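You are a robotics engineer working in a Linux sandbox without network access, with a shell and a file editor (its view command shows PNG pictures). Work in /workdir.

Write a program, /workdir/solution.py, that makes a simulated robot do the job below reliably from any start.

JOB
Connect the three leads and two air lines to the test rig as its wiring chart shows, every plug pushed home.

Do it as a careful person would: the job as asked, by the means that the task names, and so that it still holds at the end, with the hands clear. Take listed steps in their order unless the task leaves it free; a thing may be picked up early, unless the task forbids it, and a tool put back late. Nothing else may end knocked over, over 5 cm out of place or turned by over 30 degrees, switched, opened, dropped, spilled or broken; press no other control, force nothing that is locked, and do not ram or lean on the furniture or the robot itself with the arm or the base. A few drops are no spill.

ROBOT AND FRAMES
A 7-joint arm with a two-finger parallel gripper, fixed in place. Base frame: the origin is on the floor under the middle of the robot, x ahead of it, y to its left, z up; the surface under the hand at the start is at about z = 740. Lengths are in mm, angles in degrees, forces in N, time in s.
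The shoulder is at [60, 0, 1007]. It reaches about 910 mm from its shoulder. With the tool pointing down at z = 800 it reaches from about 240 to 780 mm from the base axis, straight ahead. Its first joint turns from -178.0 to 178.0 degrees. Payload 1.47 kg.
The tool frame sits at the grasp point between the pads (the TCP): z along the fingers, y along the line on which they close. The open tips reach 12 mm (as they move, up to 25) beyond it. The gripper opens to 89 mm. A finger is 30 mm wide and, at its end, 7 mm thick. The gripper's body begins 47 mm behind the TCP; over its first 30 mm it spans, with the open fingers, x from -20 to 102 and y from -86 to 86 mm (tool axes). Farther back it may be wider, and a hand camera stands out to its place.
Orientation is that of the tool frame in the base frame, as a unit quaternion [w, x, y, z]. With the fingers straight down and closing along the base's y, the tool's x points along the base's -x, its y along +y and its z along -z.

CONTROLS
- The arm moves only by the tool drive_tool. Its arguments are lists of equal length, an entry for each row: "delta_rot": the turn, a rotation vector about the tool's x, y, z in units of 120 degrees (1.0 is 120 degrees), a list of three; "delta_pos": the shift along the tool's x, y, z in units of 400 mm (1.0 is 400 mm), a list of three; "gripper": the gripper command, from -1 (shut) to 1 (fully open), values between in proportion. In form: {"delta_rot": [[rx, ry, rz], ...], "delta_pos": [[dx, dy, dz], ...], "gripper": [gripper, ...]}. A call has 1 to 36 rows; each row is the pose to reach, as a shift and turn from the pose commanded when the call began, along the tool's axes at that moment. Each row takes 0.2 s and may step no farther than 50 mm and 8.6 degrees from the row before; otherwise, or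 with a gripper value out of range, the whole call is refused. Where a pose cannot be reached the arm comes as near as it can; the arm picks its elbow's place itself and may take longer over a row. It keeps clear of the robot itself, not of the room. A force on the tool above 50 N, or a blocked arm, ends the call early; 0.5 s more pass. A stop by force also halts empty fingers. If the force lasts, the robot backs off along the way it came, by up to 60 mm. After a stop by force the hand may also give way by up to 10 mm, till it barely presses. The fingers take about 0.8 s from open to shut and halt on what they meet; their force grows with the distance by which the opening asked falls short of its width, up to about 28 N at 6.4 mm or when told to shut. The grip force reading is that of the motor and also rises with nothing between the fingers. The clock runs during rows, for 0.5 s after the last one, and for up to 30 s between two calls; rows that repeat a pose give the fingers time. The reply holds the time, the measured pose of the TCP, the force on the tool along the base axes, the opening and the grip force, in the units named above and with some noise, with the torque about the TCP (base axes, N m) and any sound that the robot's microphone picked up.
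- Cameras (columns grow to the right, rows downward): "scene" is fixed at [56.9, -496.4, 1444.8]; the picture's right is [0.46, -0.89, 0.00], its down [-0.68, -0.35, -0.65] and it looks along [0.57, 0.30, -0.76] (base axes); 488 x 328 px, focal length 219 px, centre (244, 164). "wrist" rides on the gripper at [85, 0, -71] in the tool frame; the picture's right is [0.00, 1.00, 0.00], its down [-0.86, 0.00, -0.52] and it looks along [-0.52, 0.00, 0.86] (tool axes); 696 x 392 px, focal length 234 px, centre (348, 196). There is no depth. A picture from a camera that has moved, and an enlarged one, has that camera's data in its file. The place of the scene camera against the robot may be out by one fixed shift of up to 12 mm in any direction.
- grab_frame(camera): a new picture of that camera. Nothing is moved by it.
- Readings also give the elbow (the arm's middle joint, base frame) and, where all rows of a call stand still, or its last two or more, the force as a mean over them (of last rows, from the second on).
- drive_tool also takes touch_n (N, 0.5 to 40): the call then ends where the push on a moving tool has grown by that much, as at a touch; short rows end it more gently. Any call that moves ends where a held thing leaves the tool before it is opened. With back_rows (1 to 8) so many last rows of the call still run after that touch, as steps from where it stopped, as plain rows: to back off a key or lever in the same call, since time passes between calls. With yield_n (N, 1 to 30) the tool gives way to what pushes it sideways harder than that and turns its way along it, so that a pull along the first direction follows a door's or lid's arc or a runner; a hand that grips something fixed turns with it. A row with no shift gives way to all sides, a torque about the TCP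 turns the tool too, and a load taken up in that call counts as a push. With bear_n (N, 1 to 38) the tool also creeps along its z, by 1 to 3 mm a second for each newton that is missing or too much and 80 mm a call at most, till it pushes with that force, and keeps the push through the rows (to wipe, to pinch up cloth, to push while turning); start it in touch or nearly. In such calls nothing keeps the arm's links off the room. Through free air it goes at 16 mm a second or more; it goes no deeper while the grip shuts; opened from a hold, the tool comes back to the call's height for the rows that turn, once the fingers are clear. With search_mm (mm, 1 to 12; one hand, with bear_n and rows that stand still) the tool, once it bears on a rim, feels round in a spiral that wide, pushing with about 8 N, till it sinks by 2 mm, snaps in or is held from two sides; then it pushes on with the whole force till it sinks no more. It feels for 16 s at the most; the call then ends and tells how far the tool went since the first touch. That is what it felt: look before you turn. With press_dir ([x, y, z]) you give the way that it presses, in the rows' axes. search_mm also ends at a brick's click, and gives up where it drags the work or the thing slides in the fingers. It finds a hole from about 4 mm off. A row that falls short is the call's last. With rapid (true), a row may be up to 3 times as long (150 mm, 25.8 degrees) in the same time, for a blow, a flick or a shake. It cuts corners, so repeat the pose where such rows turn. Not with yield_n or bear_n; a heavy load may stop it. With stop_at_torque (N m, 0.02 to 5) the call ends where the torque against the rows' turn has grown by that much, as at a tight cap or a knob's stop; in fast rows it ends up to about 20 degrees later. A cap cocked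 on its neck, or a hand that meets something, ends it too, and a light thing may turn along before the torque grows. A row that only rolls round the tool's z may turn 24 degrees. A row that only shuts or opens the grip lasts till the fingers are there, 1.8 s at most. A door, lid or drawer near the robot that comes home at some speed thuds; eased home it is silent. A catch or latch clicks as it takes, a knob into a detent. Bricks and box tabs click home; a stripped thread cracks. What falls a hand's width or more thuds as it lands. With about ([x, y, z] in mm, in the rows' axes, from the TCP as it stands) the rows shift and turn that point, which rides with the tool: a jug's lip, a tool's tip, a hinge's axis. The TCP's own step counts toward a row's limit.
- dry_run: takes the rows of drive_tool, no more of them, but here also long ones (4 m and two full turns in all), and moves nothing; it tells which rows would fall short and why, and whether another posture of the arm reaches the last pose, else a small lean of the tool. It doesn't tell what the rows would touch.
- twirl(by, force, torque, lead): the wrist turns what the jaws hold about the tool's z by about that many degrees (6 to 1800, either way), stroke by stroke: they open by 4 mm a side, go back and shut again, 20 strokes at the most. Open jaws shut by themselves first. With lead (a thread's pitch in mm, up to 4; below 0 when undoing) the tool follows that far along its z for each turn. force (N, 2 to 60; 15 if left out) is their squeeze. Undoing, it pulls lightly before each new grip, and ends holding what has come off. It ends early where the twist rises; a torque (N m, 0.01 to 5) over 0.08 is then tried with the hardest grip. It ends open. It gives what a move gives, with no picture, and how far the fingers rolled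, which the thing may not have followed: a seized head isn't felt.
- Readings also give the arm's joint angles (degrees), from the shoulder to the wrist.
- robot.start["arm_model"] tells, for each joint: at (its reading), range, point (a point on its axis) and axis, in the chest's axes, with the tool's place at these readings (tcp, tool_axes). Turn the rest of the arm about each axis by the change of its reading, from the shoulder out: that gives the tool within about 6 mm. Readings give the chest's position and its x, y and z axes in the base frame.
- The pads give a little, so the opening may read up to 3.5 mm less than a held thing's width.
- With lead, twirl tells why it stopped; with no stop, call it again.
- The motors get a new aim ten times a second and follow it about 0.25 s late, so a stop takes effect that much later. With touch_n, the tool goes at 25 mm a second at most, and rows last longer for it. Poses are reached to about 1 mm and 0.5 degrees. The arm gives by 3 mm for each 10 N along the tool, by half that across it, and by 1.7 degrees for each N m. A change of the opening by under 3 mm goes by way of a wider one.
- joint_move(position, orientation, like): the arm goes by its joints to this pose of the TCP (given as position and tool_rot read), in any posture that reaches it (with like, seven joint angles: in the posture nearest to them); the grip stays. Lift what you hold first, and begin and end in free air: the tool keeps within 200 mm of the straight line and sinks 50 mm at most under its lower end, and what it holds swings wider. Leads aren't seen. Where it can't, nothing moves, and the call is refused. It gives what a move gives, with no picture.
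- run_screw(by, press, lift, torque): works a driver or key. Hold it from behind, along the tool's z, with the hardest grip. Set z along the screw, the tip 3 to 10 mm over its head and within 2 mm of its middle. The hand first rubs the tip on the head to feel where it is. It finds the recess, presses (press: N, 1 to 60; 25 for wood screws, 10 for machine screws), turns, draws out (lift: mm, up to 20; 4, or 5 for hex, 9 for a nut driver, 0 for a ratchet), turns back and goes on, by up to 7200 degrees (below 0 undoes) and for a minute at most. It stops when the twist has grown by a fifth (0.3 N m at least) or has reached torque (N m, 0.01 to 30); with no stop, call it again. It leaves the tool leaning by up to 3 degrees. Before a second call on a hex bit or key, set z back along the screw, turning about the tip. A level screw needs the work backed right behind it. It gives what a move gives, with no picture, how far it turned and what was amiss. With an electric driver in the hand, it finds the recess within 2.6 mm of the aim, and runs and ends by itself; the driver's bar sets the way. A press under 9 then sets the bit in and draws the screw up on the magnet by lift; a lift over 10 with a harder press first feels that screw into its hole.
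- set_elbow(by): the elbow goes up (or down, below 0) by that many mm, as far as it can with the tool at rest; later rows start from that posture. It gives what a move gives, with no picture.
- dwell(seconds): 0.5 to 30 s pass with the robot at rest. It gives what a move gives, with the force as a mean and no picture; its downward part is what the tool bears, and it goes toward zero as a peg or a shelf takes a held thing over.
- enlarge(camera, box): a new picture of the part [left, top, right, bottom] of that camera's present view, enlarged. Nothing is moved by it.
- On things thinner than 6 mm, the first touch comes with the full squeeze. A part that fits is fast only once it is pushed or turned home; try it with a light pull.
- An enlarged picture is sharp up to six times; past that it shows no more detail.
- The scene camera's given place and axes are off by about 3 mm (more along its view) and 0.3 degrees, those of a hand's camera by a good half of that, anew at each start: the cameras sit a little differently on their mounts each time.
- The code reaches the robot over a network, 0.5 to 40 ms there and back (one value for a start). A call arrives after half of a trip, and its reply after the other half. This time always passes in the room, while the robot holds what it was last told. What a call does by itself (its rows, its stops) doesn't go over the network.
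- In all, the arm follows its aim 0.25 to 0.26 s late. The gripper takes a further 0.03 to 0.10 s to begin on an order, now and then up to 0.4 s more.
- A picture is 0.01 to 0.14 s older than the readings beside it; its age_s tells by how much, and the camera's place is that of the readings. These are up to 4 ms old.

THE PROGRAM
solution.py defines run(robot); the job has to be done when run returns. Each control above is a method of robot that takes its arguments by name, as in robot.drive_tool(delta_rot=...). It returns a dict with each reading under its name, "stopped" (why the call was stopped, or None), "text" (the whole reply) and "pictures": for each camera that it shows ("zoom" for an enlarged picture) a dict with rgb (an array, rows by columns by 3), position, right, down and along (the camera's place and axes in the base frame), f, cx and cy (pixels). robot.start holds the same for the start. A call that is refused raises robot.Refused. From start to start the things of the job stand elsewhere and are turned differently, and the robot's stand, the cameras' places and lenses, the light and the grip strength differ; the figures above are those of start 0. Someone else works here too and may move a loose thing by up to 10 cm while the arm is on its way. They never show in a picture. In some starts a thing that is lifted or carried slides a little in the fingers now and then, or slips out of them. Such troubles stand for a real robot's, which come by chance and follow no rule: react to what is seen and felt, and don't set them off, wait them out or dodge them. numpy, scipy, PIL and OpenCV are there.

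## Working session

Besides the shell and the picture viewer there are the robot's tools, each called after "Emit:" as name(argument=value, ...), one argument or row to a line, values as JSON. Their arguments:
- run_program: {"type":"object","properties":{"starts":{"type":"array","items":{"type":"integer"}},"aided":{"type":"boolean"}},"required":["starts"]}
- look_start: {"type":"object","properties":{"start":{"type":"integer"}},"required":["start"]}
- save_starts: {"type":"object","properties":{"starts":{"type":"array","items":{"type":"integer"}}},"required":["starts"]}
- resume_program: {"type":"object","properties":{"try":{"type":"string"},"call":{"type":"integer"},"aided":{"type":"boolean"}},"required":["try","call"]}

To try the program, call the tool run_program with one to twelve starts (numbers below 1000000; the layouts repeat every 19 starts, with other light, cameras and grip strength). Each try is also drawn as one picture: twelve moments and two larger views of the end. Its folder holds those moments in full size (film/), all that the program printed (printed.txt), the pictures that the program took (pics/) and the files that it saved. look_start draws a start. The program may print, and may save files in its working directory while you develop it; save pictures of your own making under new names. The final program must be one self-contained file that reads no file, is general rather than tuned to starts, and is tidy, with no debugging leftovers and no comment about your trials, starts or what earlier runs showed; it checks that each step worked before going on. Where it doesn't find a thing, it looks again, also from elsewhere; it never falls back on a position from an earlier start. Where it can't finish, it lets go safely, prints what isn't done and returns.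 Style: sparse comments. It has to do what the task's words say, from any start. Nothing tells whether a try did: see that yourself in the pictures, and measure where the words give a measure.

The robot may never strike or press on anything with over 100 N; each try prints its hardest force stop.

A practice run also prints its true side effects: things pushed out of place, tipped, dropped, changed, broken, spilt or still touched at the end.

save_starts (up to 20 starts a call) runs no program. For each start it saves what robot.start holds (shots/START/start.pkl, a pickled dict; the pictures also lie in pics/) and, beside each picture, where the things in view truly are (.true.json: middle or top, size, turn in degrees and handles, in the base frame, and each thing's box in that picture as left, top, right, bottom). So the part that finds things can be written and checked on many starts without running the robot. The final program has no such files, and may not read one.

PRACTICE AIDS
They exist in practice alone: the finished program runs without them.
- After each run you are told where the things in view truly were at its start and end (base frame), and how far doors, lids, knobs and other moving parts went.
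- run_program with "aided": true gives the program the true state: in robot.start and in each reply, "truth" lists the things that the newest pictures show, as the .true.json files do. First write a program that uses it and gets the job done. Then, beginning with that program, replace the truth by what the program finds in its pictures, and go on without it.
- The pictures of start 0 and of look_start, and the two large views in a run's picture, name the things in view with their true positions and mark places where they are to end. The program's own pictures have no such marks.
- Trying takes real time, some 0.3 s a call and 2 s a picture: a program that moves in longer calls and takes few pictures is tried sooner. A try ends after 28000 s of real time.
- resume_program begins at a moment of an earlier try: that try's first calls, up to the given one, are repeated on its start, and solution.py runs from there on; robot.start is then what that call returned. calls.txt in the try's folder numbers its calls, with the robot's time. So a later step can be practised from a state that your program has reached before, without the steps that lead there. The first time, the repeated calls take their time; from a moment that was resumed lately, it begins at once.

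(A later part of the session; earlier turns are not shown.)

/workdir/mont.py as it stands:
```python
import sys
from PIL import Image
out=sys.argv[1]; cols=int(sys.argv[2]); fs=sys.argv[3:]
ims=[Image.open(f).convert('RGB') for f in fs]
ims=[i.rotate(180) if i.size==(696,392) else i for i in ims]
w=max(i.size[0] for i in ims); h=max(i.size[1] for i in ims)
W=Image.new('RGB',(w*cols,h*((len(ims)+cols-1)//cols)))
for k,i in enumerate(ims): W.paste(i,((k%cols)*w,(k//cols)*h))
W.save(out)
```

View /workdir/v/a.png

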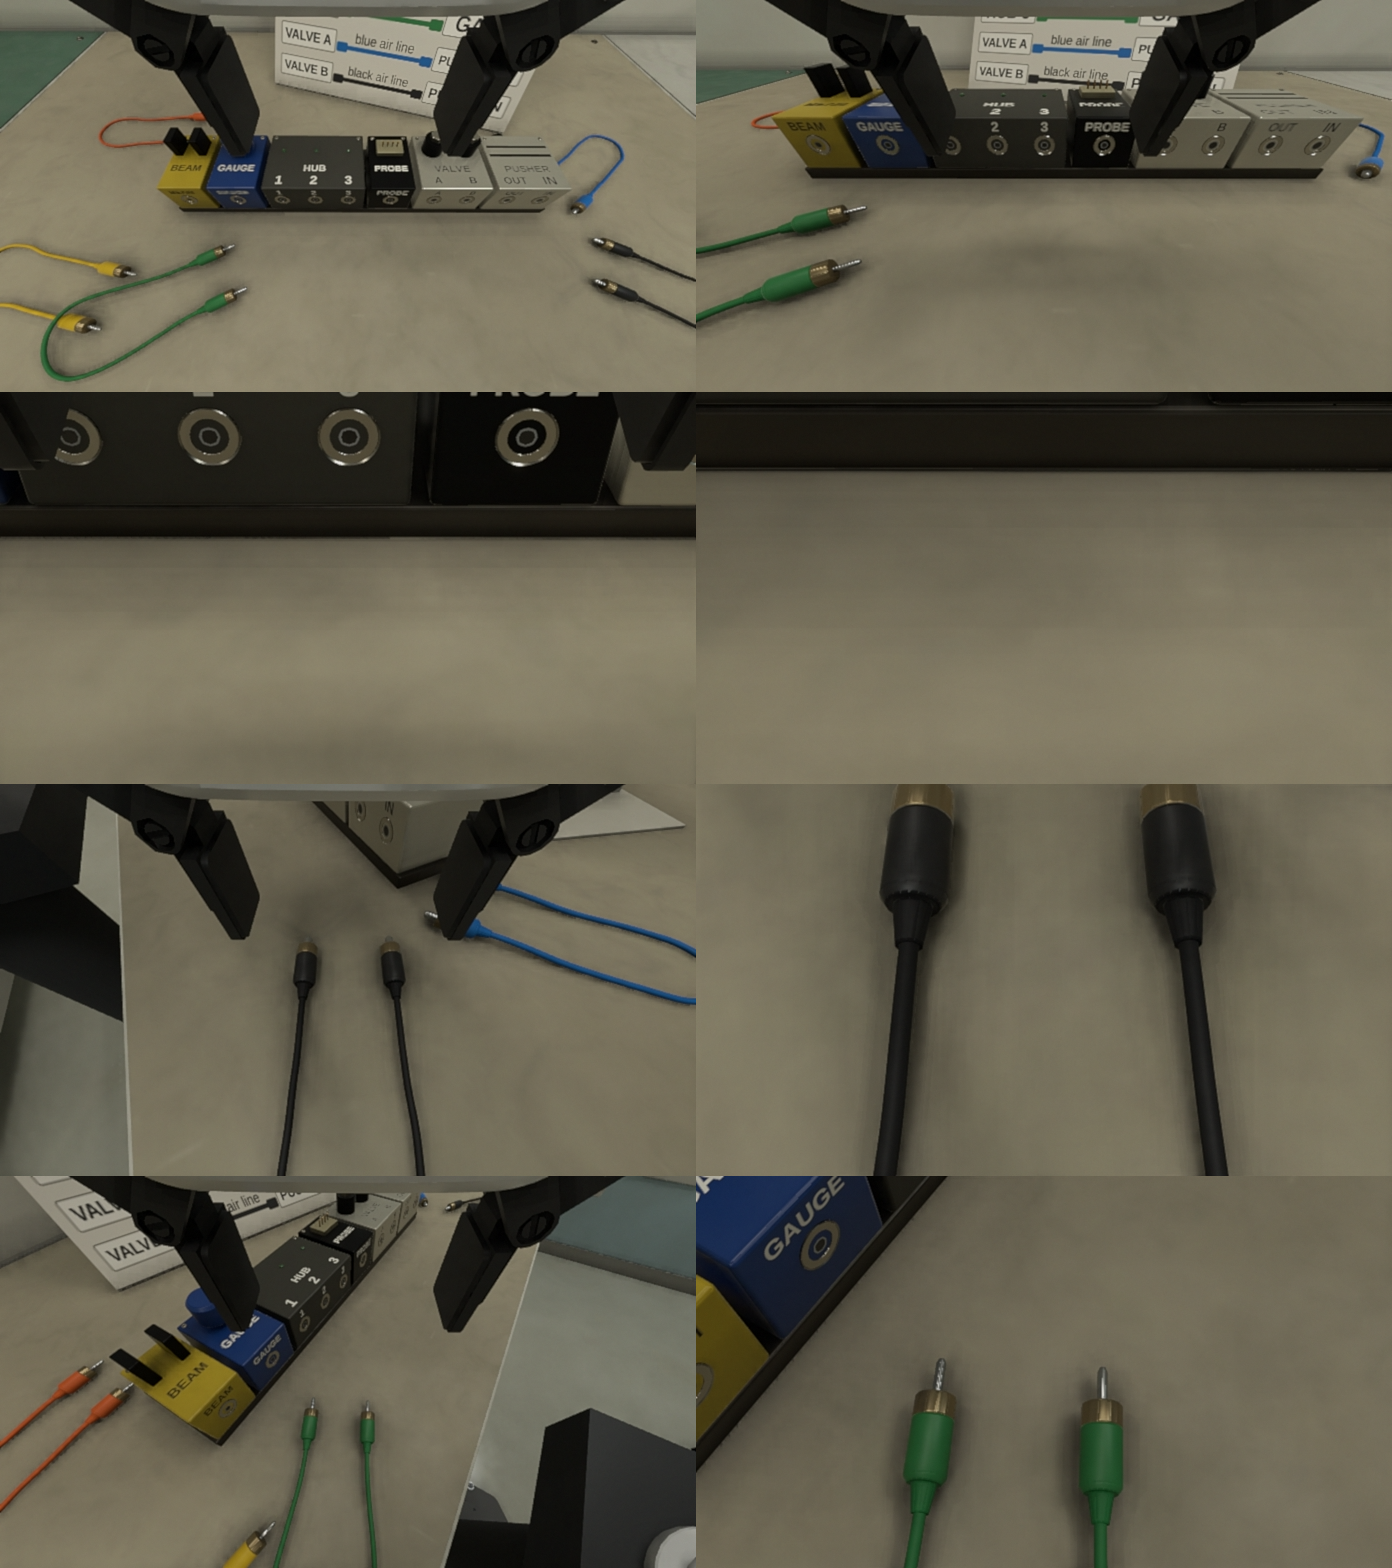

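```bash
cd /workdir; tail -n 22 runs/003_start0/printed.txt | cut -c1-400; cat runs/003_start0/pics/021_wrist.json; echo; cat runs/003_start0/pics/015_wrist.json
```

```text
chest position: [-0.1, -0.1, 1007.0]
chest axes: [[1.0, 0.0, 0.0], [0.0, 1.0, 0.0], [0.0, 0.0, 1.0]] dict_keys([])
taken dict_keys(['wrist'])
t: 3.2
position: [379.5, -129.4, 830.2]
tool_rot: [0.173, 0.001, 0.985, 0.0]
ft_force: [0.2, -0.1, -0.9]
ft_torque: [0.04, -0.05, 0.02]
grip_width: 88.7
finger_force: 0.0
joint angles: [-22.2, -17.3, 1.9, 166.9, 32.7, 13.7, 129.0]
elbow: [29.0, 14.3, 1303.5]
joints allow a turn about the tool's z of: [60.0, -360.0]
chest position: [-0.1, -0.1, 1007.0]
chest axes: [[1.0, 0.0, 0.0], [0.0, 1.0, 0.0], [0.0, 0.0, 1.0]]
2.97 times; it has an f, cx and cy of its own {'position': array([ 274.5, -129.6,  868.3]), 'right': array([1.5e-03, 1.0e+00, 8.0e-04]), 'down': array([ 0.6289, -0.0016,  0.7775]), 'along': array([ 7.775e-01, -7.000e-04, -6.289e-01]), 'f': 694.2, 'cx': 348.0, 'cy': 196.0, 'age_s': 0.033, 'rgb': (392, 696, 3)}
5.94 times; it has an f, cx and cy of its own {'position': array([ 274.4, -129.5,  868.2]), 'right': array([1.5e-03, 1.0e+00, 8.0e-04]), 'down': array([ 0.6289, -0.0016,  0.7775]), 'along': array([ 7.775e-01, -7.000e-04, -6.289e-01]), 'f': 1388.3, 'cx': 348.0, 'cy': 213.8, 'age_s': 0.043, 'rgb': (392, 696, 3)}
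1.00 times; it has an f, cx and cy of its own {'position': array([ 274.4, -129.5,  868.2]), 'right': array([1.6e-03, 1.0e+00, 8.0e-04]), 'down': array([ 0.6289, -0.0016,  0.7775]), 'along': array([ 7.775e-01, -7.000e-04, -6.289e-01]), 'f': 233.7, 'cx': 348.0, 'cy': 196.0, 'age_s': 0.053, 'rgb': (392, 696, 3)}
1.96 times; it has an f, cx and cy of its own {'position': array([ 274.3, -129.4,  868.1]), 'right': array([1.6e-03, 1.0e+00, 7.0e-04]), 'down': array([ 0.6287, -0.0016,  0.7776]), 'along': array([ 0.7776, -0.0008, -0.6287]), 'f': 458.1, 'cx': 442.1, 'cy': 188.2, 'age_s': 0.04, 'rgb': (392, 696, 3)}
1.00 times; it has an f, cx and cy of its own {'position': array([ 274.3, -129.4,  868.1]), 'right': array([1.6e-03, 1.0e+00, 6.0e-04]), 'down': array([ 0.6286, -0.0015,  0.7777]), 'along': array([ 0.7777, -0.0009, -0.6286]), 'f': 233.7, 'cx': 348.0, 'cy': 196.0, 'age_s': 0.05, 'rgb': (392, 696, 3)}
2.71 times; it has an f, cx and cy of its own {'position': array([  56.9, -496.4, 1444.8]), 'right': array([ 0.4636, -0.8861,  0.    ]), 'down': array([-0.6758, -0.3536, -0.6467]), 'along': array([ 0.5731,  0.2998, -0.7627]), 'f': 594.5, 'cx': 254.8, 'cy': 174.8, 'age_s': 0.044, 'rgb': (328, 488, 3)}
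2.97 times; it has an f, cx and cy of its own
{"position": [330.2, 75.0, 965.6], "right": [0.8618, 0.5073, 0.0001], "down": [0.4353, -0.7395, 0.5134], "along": [0.2605, -0.4424, -0.8581], "f": 233.7, "cx": 348.0, "cy": 196.0, "age_s": 0.048}
{"position": [341.7, -517.3, 870.3], "right": [-0.8828, 0.4698, 0.0011], "down": [0.402, 0.7542, 0.5192], "along": [0.2431, 0.4588, -0.8546], "f": 233.7, "cx": 348.0, "cy": 196.0, "age_s": 0.046}
```

```bash
cd /workdir; cat > lib0.py <<'EOF'
import numpy as np, pickle
from scipy.spatial.transform import Rotation as Rot

def qmat(q): return Rot.from_quat([q[1],q[2],q[3],q[0]]).as_matrix()
def matq(R):
    x,y,z,w=Rot.from_matrix(R).as_quat(); return [float(w),float(x),float(y),float(z)]
def down(yaw=0,pitch=0,roll=0):
    return Rot.from_euler('z',yaw,degrees=True).as_matrix()@Rot.from_euler('x',roll,degrees=True).as_matrix()@Rot.from_euler('y',-pitch,degrees=True).as_matrix()@np.diag([-1.,1,-1])
def project(c,P):
    d=np.asarray(P,float)-c['position']; z=d@c['along']
    return np.stack([c['cx']+c['f']*(d@c['right'])/z,c['cy']+c['f']*(d@c['down'])/z],-1)
LOG=[]
class Arm:
    def __init__(s,robot):
        s.r=robot; s.last=robot.start; s.p=np.array(robot.start['position'],float); s.R=qmat(robot.start['tool_rot']); s.g=1.0
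    def say(s,tag=''):
        o=s.last
        extra=[l for l in o['text'].split('\n') if l.split(':')[0] not in ('t','position','tool_rot','ft_force','ft_torque','grip_width','finger_force','joint angles','elbow','chest position','chest axes',"joints allow a turn about the tool's z of")]
        print(tag,'t',o['t'],'p',o['position'],'F',o['ft_force'],'T',o['ft_torque'],'w',o['grip_width'],o['finger_force'],'q',o['joint angles'],'ez',o['elbow'][2],extra or '',o['stopped'] or '')
    def go(s,p=None,R=None,g=None,step=40,rstep=8,hold=0,say=True,**kw):
        p=s.p if p is None else np.array(p,float); R=s.R if R is None else R; g=s.g if g is None else g
        while True:
            dp=s.R.T@(p-s.p); dr=Rot.from_matrix(s.R.T@R).as_rotvec(degrees=True)
            n=max(1,int(np.ceil(max(np.linalg.norm(dp)/step,np.linalg.norm(dr)/rstep))))
            m=min(n,36-hold)
            f=[(i+1)/n for i in range(m)]; f+= [f[-1]]*hold
            o=s.r.drive_tool(delta_pos=[list(dp*k/400) for k in f],delta_rot=[list(dr*k/120) for k in f],gripper=[g]*len(f),**kw)
            s.last=o; s.g=g
            if say: s.say()
            s.p=s.p+s.R@dp*f[-1]; s.R=s.R@Rot.from_rotvec(dr*f[-1],degrees=True).as_matrix()
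            if o['stopped'] or 'short' in o['text']:
                s.p=np.array(o['position'],float); s.R=qmat(o['tool_rot']); return o
            if m==n: return o
    def pic(s,tag=''):
        c=s.r.grab_frame(camera='wrist')['pictures']['wrist']; s.cam=c
        LOG.append(dict(c,tag=tag,p=s.last['position'],q=s.last['tool_rot'])); return c
    def zoom(s,P,k=5.9,tag=''):
        u,v=project(s.cam,P); w,h=696/k/2,392/k/2
        u=np.clip(u,w,696-w); v=np.clip(v,h,392-h)
        c=s.r.enlarge(camera='wrist',box=[int(u-w),int(v-h),int(u+w),int(v+h)])['pictures']['zoom']
        LOG.append(dict(c,tag=tag,p=s.last['position'],q=s.last['tool_rot'])); return c
    def save(s): pickle.dump(LOG,open('log.pkl','wb'))
EOF
cat lib0.py > solution.py; cat >> solution.py <<'EOF'
def run(robot):
    a=Arm(robot)
    a.go([400,-300,900],down(0,0))
    for y in (-300,-200,-100,0):
        a.go([420,y,830],down(0,0),hold=2); a.pic('f')
        a.zoom([500,y,775],3,'f'); 
        a.go([420,y,900],down(0,0))
        a.go([560,y,900],down(0,-10),hold=2); a.pic('t')
        a.go([420,y,900],down(0,0))
    a.go([400,-100,830],down(0,10),hold=2); a.pic('f'); a.zoom([500,-100,775],5.9,'f'); a.zoom([500,-250,775],5.9,'f')
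    a.go([400,-100,900],down(0,0))
    # side views of plugs
    a.go([400,0,790],down(0,0),hold=2); a.pic('g'); a.zoom([350,4,747],3,'g'); a.zoom([399,29,747],3,'g')
    a.go([400,-100,900],down(0,0))
    a.go([400,-430,900],down(0,0))
    a.go([400,-440,790],down(0,0),hold=2); a.pic('b'); a.zoom([359,-430,747],3,'b'); a.zoom([408,-455,747],3,'b'); a.zoom([469,-446,747],5.9,'b')
    a.go([400,-440,850],down(0,0))
    for g in (0.5,0,-0.3,-0.5,-0.7,-1):
        a.go(g=g,hold=4); a.pic('grip')
    a.go([330,-250,850]); a.go([330,-250,775])
    for g in (-1,-0.7,-0.4,0,1):
        a.go([330,-250,775],g=g,hold=4)
        a.go([330,-250,745],touch_n=3,step=2)
        a.p=np.array(a.last['position']); a.go([330,-250,775])
    a.go([330,-250,900],down(0,0))
    try:
        o=a.go([330,-250,900],down(-150,0))
        print(o['text'])
        o=robot.dry_run(delta_pos=[[0,0,0]]*2,delta_rot=[[0,0,0.3],[0,0,0.6]],gripper=[1,1]); print(o)
        o=robot.dry_run(delta_pos=[[0,0,0]]*2,delta_rot=[[0,0,-0.3],[0,0,-0.6]],gripper=[1,1]); print(o)
    except Exception as e: print(repr(e))
    a.save()
EOF
```

```text
(no output)
```

Emit:
run_program(
  starts=[0],
)

```text
start 0: the program ran to its end; ended at 77 s after 79 calls; force stops 0; side effects: none; picture: runs/004_start0/film.png
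truly, at the start (base frame, mm): green lead middle [329.0, 105.0, 747.0]; green plug middle [350.0, 4.0, 747.0], turned -153.0 degrees; green plug middle [399.0, 29.0, 747.0], turned -153.0 degrees; yellow lead middle [374.0, 238.0, 743.0]; yellow plug middle [327.0, 145.0, 747.0], turned 169.0 degrees; yellow plug middle [381.0, 135.0, 747.0], turned 169.0 degrees; orange lead middle [607.0, 213.0, 743.0]; orange plug middle [583.0, 112.0, 747.0], turned -178.0 degrees; orange plug middle [638.0, 114.0, 747.0], turned -178.0 degrees; black air line middle [338.0, -529.0, 743.0]; black plug middle [359.0, -430.0, 747.0], turned -28.0 degrees; black plug middle [408.0, -455.0, 747.0], turned -27.0 degrees; blue air line middle [550.0, -509.0, 743.0]; blue plug middle [469.0, -446.0, 747.0], turned 37.0 degrees; blue plug middle [513.0, -414.0, 747.0], turned 37.0 degrees
truly, at the end (base frame, mm): green lead middle [329.0, 105.0, 747.0]; green plug middle [350.0, 4.0, 747.0], turned -153.0 degrees; green plug middle [399.0, 29.0, 747.0], turned -153.0 degrees; black air line middle [338.0, -529.0, 743.0]; black plug middle [359.0, -430.0, 747.0], turned -28.0 degrees; black plug middle [408.0, -455.0, 747.0], turned -27.0 degrees; blue air line middle [550.0, -509.0, 743.0]; blue plug middle [469.0, -446.0, 747.0], turned 37.0 degrees; blue plug middle [513.0, -414.0, 747.0], turned 37.0 degrees; wiring chart middle [762.0, -219.0, 873.0], turned -108.0 degrees
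d; the commanded pose now lies on the row's line, as far along as the tool got
 t 66.4 p [329.5, -249.1, 775.1] F [-0.2, 0.0, 0.4] T [-0.01, 0.01, 0.02] w 44.9 0.1 q [-102.2, 7.1, 57.3, 150.2, -13.5, 26.5, 147.1] ez 1296.7  
 t 68.3 p [329.8, -249.3, 775.2] F [-0.1, 0.9, 0.3] T [-0.04, -0.04, 0.0] w 88.8 0.1 q [-102.1, 7.1, 57.3, 150.1, -13.5, 26.5, 147.2] ez 1296.7 ['mean force: [-0.19, -0.01, 0.07]'] 
 t 71.7 p [330.1, -249.5, 752.4] F [1.2, -0.1, 1.1] T [0.04, 0.03, 0.03] w 88.8 0.0 q [-95.4, 13.3, 48.4, 149.4, -25.3, 23.6, 155.7] ez 1286.7 ["stopped in row 14: the force on the tool changed by as much as was asked; the commanded pose now lies on the row's line, as far along as the tool got"] stopped in row 14: the force on the tool changed by as much as was asked; the commanded pose now lies on the row's line, as far along as the tool got
 t 72.3 p [328.8, -250.7, 775.5] F [0.6, -0.2, 0.1] T [0.0, 0.0, -0.02] w 88.8 0.1 q [-101.2, 6.9, 56.2, 150.1, -12.9, 26.5, 146.6] ez 1293.4  
 t 73.7 p [329.3, -250.0, 899.9] F [-0.6, 0.3, 0.0] T [-0.04, -0.06, 0.02] w 88.8 0.0 q [-96.1, -23.2, 51.3, 143.0, 22.4, 54.1, 119.3] ez 1286.1  
 t 76.8 p [328.8, -251.2, 899.3] F [-0.7, 0.0, -1.4] T [-0.06, -0.01, -0.01] w 88.8 0.2 q [-154.8, -116.0, 53.9, 135.1, 84.7, 133.0, 175.5] ez 908.0 ['out of reach, approached as far as the arm can: row 13 (row 13: joint 2, 7 at its end (1 is at the shoulder); short by 1.0 mm and 4.0 degrees)'] 
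t: 76.8
position: [328.8, -251.2, 899.3]
tool_rot: [0.001, 0.76, 0.65, -0.002]
ft_force: [-0.7, 0.0, -1.4]
ft_torque: [-0.06, -0.01, -0.01]
grip_width: 88.8
finger_force: 0.2
joint angles: [-154.8, -116.0, 53.9, 135.1, 84.7, 133.0, 175.5]
elbow: [329.9, 78.9, 908.0]
out of reach, approached as far as the arm can: row 13 (row 13: joint 2, 7 at its end (1 is at the shoulder); short by 1.0 mm and 4.0 degrees)
joints allow a turn about the tool's z of: [0.0, -350.0]
chest position: [-0.1, -0.1, 1007.0]
chest axes: [[1.0, -0.0001, 0.0], [0.0001, 1.0, -0.0001], [0.0, 0.0001, 1.0]]
{'stopped': None, 'text': 'would fall short: row 1, 2 (row 1: joint 2, 7 at its end (1 is at the shoulder); short by 1.0 mm and 36.0 degrees; another posture of the arm reaches the last pose)', 'would fall short': 'row 1, 2 (row 1: joint 2, 7 at its end (1 is at the shoulder); short by 1.0 mm and 36.0 degrees; another posture of the arm reaches the last pose)', 'pictures': {}}
{'stopped': None, 'text': 'every row is in reach', 'every row is in reach': '', 'pictures': {}}
```

```bash
cd /workdir; ls runs/004_start0/ runs/004_start0/pics | tr '\n' ' '; cat runs/004_start0/printed.txt | cut -c1-170 | head -48
```

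```text
runs/004_start0/: calls.txt film film.png log.pkl pics printed.txt solution.py  runs/004_start0/pics: 000_scene.json 000_scene.png 000_wrist.json 000_wrist.png 003_wrist.json 003_wrist.png 004_zoom.json 004_zoom.png 008_wrist.json 008_wrist.png 011_wrist.json 011_wrist.png 012_zoom.json 012_zoom.png 016_wrist.json 016_wrist.png 019_wrist.json 019_wrist.png 020_zoom.json 020_zoom.png 024_wrist.json 024_wrist.png 027_wrist.json 027_wrist.png 028_zoom.json 028_zoom.png 032_wrist.json 032_wrist.png 035_wrist.json 035_wrist.png 036_zoom.json 036_zoom.png 037_zoom.json 037_zoom.png 041_wrist.json 041_wrist.png 042_zoom.json 042_zoom.png 043_zoom.json 043_zoom.png 048_wrist.json 048_wrist.png 049_zoom.json 049_zoom.png 050_zoom.json 050_zoom.png 051_zoom.json 051_zoom.png 054_wrist.json 054_wrist.png 056_wrist.json 056_wrist.png 059_wrist.json 059_wrist.png 061_wrist.json 061_wrist.png 063_wrist.json 063_wrist.png 066_wrist.json 066_wrist.png  t 1.5 p [400.6, -299.7, 899.4] F [-0.2, -0.3, 0.8] T [0.0, 0.0, 0.01] w 88.7 0.1 q [-43.9, 1.8, 2.6, 126.6, -0.2, 51.7, 138.8] ez 1298.2  
 t 2.8 p [419.1, -299.7, 829.1] F [-0.5, 0.4, -0.6] T [0.01, 0.0, 0.0] w 88.7 0.1 q [-42.3, 11.4, 2.5, 127.7, -0.8, 40.9, 140.7] ez 1285.0 ['mean force: [0.37, -0.08, 0.1
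 t 3.9 p [419.7, -299.4, 900.1] F [-0.8, -0.6, 0.7] T [-0.02, 0.0, -0.03] w 88.7 0.0 q [-41.7, 4.1, 2.0, 123.7, -0.2, 52.1, 140.4] ez 1294.9  
 t 5.6 p [559.3, -299.7, 901.0] F [0.4, 0.4, 0.2] T [0.02, 0.0, -0.02] w 88.7 0.1 q [-34.0, 32.5, 6.4, 82.0, -8.3, 74.9, 154.6] ez 1228.6 ['mean force: [0.19, 0.36, -0.21
 t 7.1 p [418.5, -299.9, 900.0] F [-0.1, -1.1, 0.3] T [0.02, 0.04, 0.02] w 88.7 0.1 q [-42.9, 4.3, 3.1, 123.4, -0.3, 52.5, 140.2] ez 1293.0  
 t 8.8 p [420.2, -199.9, 830.5] F [0.6, -0.6, 0.4] T [0.01, 0.0, 0.0] w 88.7 0.0 q [-36.4, 2.2, 7.4, 139.3, -0.4, 38.8, 151.2] ez 1296.5 ['mean force: [0.56, 0.49, -0.04]
 t 9.7 p [419.2, -199.4, 900.2] F [-0.1, 0.3, -0.6] T [-0.01, 0.0, 0.01] w 88.7 0.1 q [-36.0, -6.3, 6.9, 135.6, 1.0, 50.5, 150.0] ez 1301.9  
 t 11.4 p [559.1, -199.9, 899.5] F [0.3, 0.1, -0.3] T [0.02, 0.0, 0.02] w 88.7 0.1 q [-31.3, 24.2, 13.1, 95.5, -9.2, 70.6, 164.9] ez 1251.3 ['mean force: [0.48, 0.01, 0.4
 t 12.8 p [419.0, -199.5, 899.9] F [1.4, -0.2, -0.1] T [0.04, 0.01, 0.01] w 88.7 0.0 q [-38.3, -6.3, 9.2, 135.7, 1.1, 50.4, 149.9] ez 1303.1  
 t 14.5 p [418.8, -99.1, 830.3] F [0.1, -0.2, -1.2] T [0.01, 0.01, 0.01] w 88.7 0.1 q [-31.7, -5.0, 16.5, 147.7, 2.1, 37.1, 162.9] ez 1302.8 ['mean force: [0.36, 0.33, 0.
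 t 15.4 p [420.0, -99.7, 899.1] F [-0.7, 0.6, -0.7] T [-0.03, -0.02, -0.03] w 88.7 0.1 q [-31.0, -13.8, 15.3, 142.9, 4.5, 50.4, 160.8] ez 1303.8  
 t 17.1 p [559.7, -100.3, 898.6] F [0.2, -0.1, -0.2] T [-0.03, 0.02, 0.02] w 88.7 0.0 q [-26.2, 19.7, 17.8, 102.5, -8.0, 68.9, 174.9] ez 1267.5 ['mean force: [0.22, -0.01
 t 18.6 p [420.1, -100.2, 899.5] F [0.2, -0.4, -0.8] T [0.04, 0.02, -0.03] w 88.7 0.1 q [-34.0, -13.9, 18.0, 142.7, 5.7, 50.7, 160.0] ez 1302.7  
 t 20.3 p [419.8, 1.3, 829.7] F [-0.1, -0.1, 0.1] T [-0.01, 0.0, 0.0] w 88.7 0.0 q [-27.5, -7.8, 28.2, 150.1, 6.3, 37.1, 175.5] ez 1305.4 ['mean force: [0.21, 0.32, -0.16
 t 21.2 p [419.7, 0.9, 899.8] F [0.5, -0.3, 0.0] T [-0.01, -0.03, -0.03] w 88.7 0.1 q [-26.2, -17.9, 25.7, 145.2, 10.0, 51.4, 172.2] ez 1301.1  
 t 23.3 p [560.1, -0.4, 900.8] F [0.5, 0.3, 0.7] T [0.04, -0.02, 0.01] w 88.7 0.0 q [-127.9, -31.4, 117.5, 103.4, 27.1, 73.8, 160.6] ez 1244.4 ['mean force: [0.3, 0.07, -
 t 24.8 p [419.3, -0.5, 899.6] F [0.3, -0.5, 0.2] T [-0.02, -0.02, -0.02] w 88.7 0.1 q [-64.8, -34.0, 61.0, 143.5, 34.5, 59.5, 152.3] ez 1263.1  
 t 26.5 p [399.6, -99.7, 830.1] F [0.5, -0.5, 0.2] T [-0.01, 0.0, -0.05] w 88.7 0.1 q [-69.6, -21.3, 57.3, 157.2, 41.2, 31.1, 132.3] ez 1288.9 ['mean force: [-0.01, -0.15
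 t 27.4 p [400.0, -100.9, 900.0] F [0.8, 0.4, -0.4] T [0.05, 0.03, 0.0] w 88.7 0.1 q [-73.8, -30.1, 54.7, 145.0, 29.3, 56.8, 140.1] ez 1275.4  
 t 29.1 p [400.3, 0.1, 790.5] F [0.1, -0.7, 0.3] T [-0.03, -0.02, -0.03] w 88.7 0.2 q [-78.2, -19.4, 83.4, 153.5, 36.1, 34.1, 153.8] ez 1282.5 ['mean force: [-0.09, 0.22,
 t 30.5 p [399.2, -100.2, 900.2] F [0.3, -0.3, -0.5] T [-0.01, -0.01, 0.02] w 88.7 0.0 q [-72.9, -29.6, 53.9, 145.1, 28.7, 56.8, 140.6] ez 1276.7  
 t 32.9 p [400.8, -430.1, 899.1] F [0.0, -0.4, 0.0] T [0.0, -0.02, -0.03] w 88.7 0.0 q [-91.9, 25.6, 46.4, 103.7, -21.1, 59.9, 142.6] ez 1258.4  
 t 34.4 p [399.7, -440.0, 789.0] F [-0.3, 0.0, -0.4] T [-0.02, 0.0, 0.01] w 88.7 0.1 q [-86.9, 36.9, 38.9, 106.3, -30.6, 47.6, 147.7] ez 1213.2 ['mean force: [0.09, -0.57
 t 35.4 p [400.0, -440.3, 848.8] F [0.3, 0.7, -0.7] T [-0.01, 0.01, -0.01] w 88.7 0.1 q [-89.8, 31.1, 43.2, 104.7, -25.7, 54.3, 144.7] ez 1239.0  
 t 37.3 p [400.3, -440.6, 849.2] F [0.1, -0.4, -0.7] T [-0.05, -0.01, -0.01] w 66.9 0.1 q [-89.7, 31.2, 43.2, 104.6, -25.7, 54.4, 144.7] ez 1239.0 ['mean force: [0.03, 0.
 t 39.0 p [400.3, -440.6, 849.2] F [0.3, 0.3, 0.7] T [0.01, 0.01, -0.04] w 44.9 0.0 q [-89.7, 31.1, 43.2, 104.6, -25.7, 54.4, 144.7] ez 1239.0 ['mean force: [-0.04, -0.14
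 t 40.7 p [400.3, -440.6, 849.2] F [-0.1, 0.9, -0.5] T [0.04, -0.02, -0.01] w 31.0 0.0 q [-89.7, 31.1, 43.2, 104.6, -25.7, 54.4, 144.7] ez 1239.0 ['mean force: [-0.1, -0.
 t 42.4 p [400.3, -440.6, 849.2] F [0.8, 0.1, -0.6] T [0.01, 0.0, 0.01] w 21.9 0.0 q [-89.7, 31.1, 43.2, 104.6, -25.7, 54.4, 144.7] ez 1239.0 ['mean force: [-0.04, 0.02, 
 t 44.1 p [400.3, -440.6, 849.2] F [0.4, -0.1, -0.2] T [0.02, 0.0, 0.0] w 12.7 0.0 q [-89.7, 31.1, 43.2, 104.6, -25.7, 54.4, 144.7] ez 1239.0 ['mean force: [-0.17, 0.04, 
 t 45.9 p [400.3, -440.6, 849.2] F [-1.3, 0.3, 0.3] T [-0.02, -0.02, 0.02] w 0.0 22.5 q [-89.7, 31.1, 43.2, 104.6, -25.7, 54.4, 144.7] ez 1239.0 ['mean force: [0.12, 0.12
 t 47.7 p [329.7, -250.8, 849.9] F [-1.0, 0.0, -0.7] T [-0.02, -0.03, 0.0] w 0.0 22.8 q [-96.5, -14.2, 54.2, 147.1, 17.2, 42.4, 124.1] ez 1299.2  
 t 48.6 p [330.4, -251.3, 775.0] F [-0.4, -0.2, -0.8] T [0.02, 0.01, 0.0] w 0.0 22.4 q [-101.5, 7.7, 56.4, 149.6, -14.1, 26.8, 147.4] ez 1294.5  
 t 50.1 p [330.2, -251.0, 774.9] F [-0.3, 0.4, 0.1] T [0.05, -0.01, 0.02] w 0.0 22.1 q [-101.6, 7.6, 56.5, 149.8, -14.0, 26.7, 147.3] ez 1294.5 ['mean force: [0.24, -0.07
 t 52.2 p [329.9, -250.7, 764.3] F [-1.1, -0.2, 1.5] T [-0.01, 0.02, -0.01] w 0.0 22.8 q [-100.8, 11.1, 54.6, 149.5, -21.1, 25.5, 152.5] ez 1288.3 ["stopped in row 8: the
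 t 52.9 p [330.1, -249.2, 774.4] F [-0.2, 0.5, 1.0] T [0.0, 0.02, 0.0] w 0.0 22.9 q [-103.6, 7.8, 58.6, 150.0, -15.0, 26.6, 148.3] ez 1294.1  
 t 54.8 p [330.2, -249.2, 774.4] F [0.5, 0.2, -0.2] T [0.0, 0.01, -0.03] w 14.0 0.0 q [-103.6, 7.9, 58.6, 150.0, -15.0, 26.6, 148.3] ez 1294.1 ['mean force: [0.1, -0.08, 
 t 56.8 p [330.0, -249.1, 765.2] F [0.6, -0.6, 1.3] T [-0.01, 0.01, -0.02] w 14.0 0.1 q [-100.7, 10.5, 54.8, 149.8, -20.1, 25.4, 152.0] ez 1290.6 ["stopped in row 7: the 
 t 57.5 p [330.1, -250.4, 775.0] F [0.6, 0.4, -0.2] T [0.03, 0.01, 0.03] w 14.0 0.1 q [-103.2, 7.7, 58.1, 149.9, -14.7, 26.7, 148.0] ez 1295.2  
 t 59.2 p [330.1, -250.4, 775.0] F [-0.3, 0.5, -0.4] T [0.02, -0.02, -0.01] w 26.9 0.1 q [-103.1, 7.7, 58.1, 149.9, -14.7, 26.7, 148.0] ez 1295.2 ['mean force: [0.19, 0.0
 t 61.2 p [330.1, -250.1, 765.1] F [-0.2, 0.1, 1.0] T [-0.01, -0.03, 0.0] w 26.9 0.1 q [-100.1, 10.5, 54.1, 149.6, -20.1, 25.4, 152.0] ez 1289.4 ["stopped in row 7: the f
 t 61.9 p [329.7, -250.0, 774.9] F [0.5, -0.7, -0.6] T [0.02, 0.02, -0.02] w 26.9 0.1 q [-102.7, 7.5, 57.7, 150.0, -14.2, 26.5, 147.7] ez 1293.7  
 t 63.6 p [330.0, -250.5, 774.9] F [-0.6, -0.2, 0.6] T [0.02, 0.0, 0.0] w 44.9 0.1 q [-102.5, 7.6, 57.5, 149.9, -14.4, 26.6, 147.8] ez 1295.4 ['mean force: [-0.03, -0.09,
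 t 65.7 p [330.4, -250.3, 763.4] F [-0.1, -0.5, 0.0] T [-0.02, 0.01, -0.01] w 44.9 0.0 q [-99.1, 10.8, 53.1, 149.6, -20.5, 25.2, 152.2] ez 1288.1 ["stopped in row 8: the 
 t 66.4 p [329.5, -249.1, 775.1] F [-0.2, 0.0, 0.4] T [-0.01, 0.01, 0.02] w 44.9 0.1 q [-102.2, 7.1, 57.3, 150.2, -13.5, 26.5, 147.1] ez 1296.7  
 t 68.3 p [329.8, -249.3, 775.2] F [-0.1, 0.9, 0.3] T [-0.04, -0.04, 0.0] w 88.8 0.1 q [-102.1, 7.1, 57.3, 150.1, -13.5, 26.5, 147.2] ez 1296.7 ['mean force: [-0.19, -0.0
 t 71.7 p [330.1, -249.5, 752.4] F [1.2, -0.1, 1.1] T [0.04, 0.03, 0.03] w 88.8 0.0 q [-95.4, 13.3, 48.4, 149.4, -25.3, 23.6, 155.7] ez 1286.7 ["stopped in row 14: the fo
 t 72.3 p [328.8, -250.7, 775.5] F [0.6, -0.2, 0.1] T [0.0, 0.0, -0.02] w 88.8 0.1 q [-101.2, 6.9, 56.2, 150.1, -12.9, 26.5, 146.6] ez 1293.4  
 t 73.7 p [329.3, -250.0, 899.9] F [-0.6, 0.3, 0.0] T [-0.04, -0.06, 0.02] w 88.8 0.0 q [-96.1, -23.2, 51.3, 143.0, 22.4, 54.1, 119.3] ez 1286.1  
```

```bash
cd /workdir; p=runs/004_start0/pics; python3 mont.py v/a.png 2 $p/016_wrist.png $p/020_zoom.png $p/036_zoom.png $p/037_zoom.png $p/042_zoom.png $p/050_zoom.png $p/051_zoom.png $p/063_wrist.png
```

```text
(no output)
```

View /workdir/v/a.png

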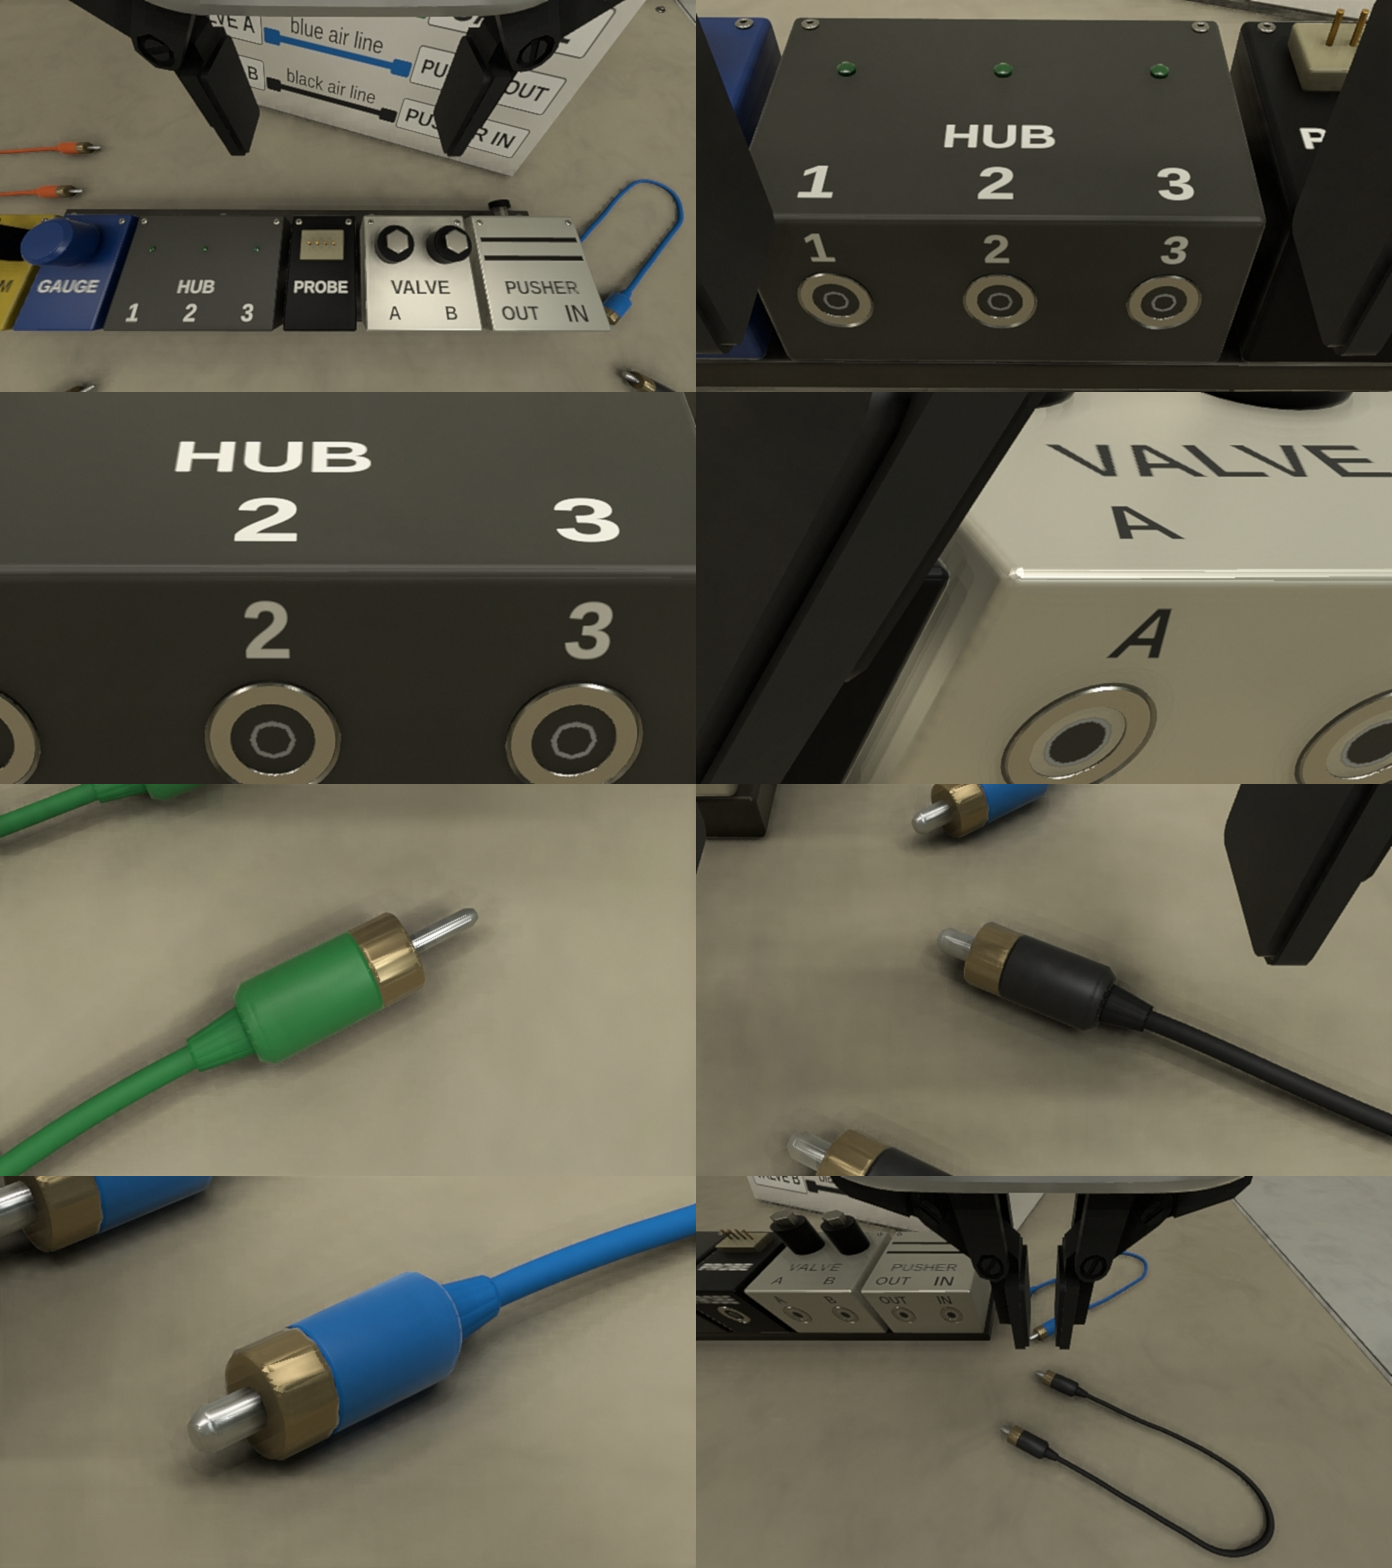

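```bash
cd /workdir; cat > ut.py <<'EOF'
import numpy as np, cv2, pickle, json
from lib0 import *
def rect(c,o,u,v,nu,nv,res):
    a,b=np.meshgrid(np.arange(nu)*res,np.arange(nv)*res)
    P=np.array(o,float)+a[...,None]*np.array(u,float)+b[...,None]*np.array(v,float)
    uv=project(c,P).astype('float32')-0.5
    return cv2.remap(c['rgb'],uv[...,0],uv[...,1],cv2.INTER_LINEAR)
def sv(n,im): cv2.imwrite(n,np.ascontiguousarray(im)[...,::-1])
def ray(c,u,v):
    d=c['along']+c['right']*(u-c['cx'])/c['f']+c['down']*(v-c['cy'])/c['f']; return d/np.linalg.norm(d)
def tri(obs):
    A=np.zeros((3,3));b=np.zeros(3)
    for c,u,v in obs:
        d=ray(c,u,v);M=np.eye(3)-np.outer(d,d);A+=M;b+=M@c['position']
    return np.linalg.solve(A,b)
def load(path):
    c={k:(np.array(v) if isinstance(v,list) else v) for k,v in json.load(open(path+'.json')).items()}
    c['rgb']=cv2.imread(path+'.png')[...,::-1].copy(); return c
EOF
cat > m1.py <<'EOF'
from ut import *
p='runs/004_start0/pics/'
a=load(p+'020_zoom');b=load(p+'036_zoom');c=load(p+'028_zoom')
print(tri([(a,696-303,392-301),(b,696-272,392-347)]),tri([(a,696-468,392-301),(b,696-574,392-348)]))
print('top',tri([(a,696-301,392-216),(b,696-268,392-178)]))
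P=tri([(a,696-303,392-301),(b,696-272,392-347)])
out=[]
for n in ('003_wrist','011_wrist','019_wrist','027_wrist','035_wrist','020_zoom','004_zoom','012_zoom','028_zoom'):
    im=rect(load(p+n),[P[0],80,810],[0,-1,0],[0,0,-1],1600,250,0.3)
    out.append(im)
im=np.vstack(out).copy()
for y in range(80,-400,-20):
    x=int((80-y)/0.3); cv2.line(im,(x,0),(x,8),(255,0,0)); cv2.putText(im,str(y),(x-10,20),0,0.35,(255,0,0))
sv('v/a.png',im[:1750])
out=[]
for n,ctr,yaw in (('042_zoom',[350,4,747],-63),('043_zoom',[399,29,747],-63),('049_zoom',[359,-430,747],62),('050_zoom',[408,-455,747],63),('051_zoom',[469,-446,747],127)):
    u=np.array([np.cos(np.radians(yaw)),np.sin(np.radians(yaw)),0]);v=np.array([u[1],-u[0],0])
    im=rect(load(p+n),np.array(ctr)-40*u-12*v,u,v,800,240,0.1).copy()
    for k in range(0,800,50): cv2.line(im,(k,0),(k,10 if k%100 else 20),(255,0,0))
    out.append(im)
sv('v/b.png',np.vstack(out))
EOF
python3 m1.py
```

```text
[457.11233697 -89.80005966 777.20917782] [ 458.47334379 -130.25973288  776.0500362 ]
top [460.85016304 -90.17064237 799.15743525]
```

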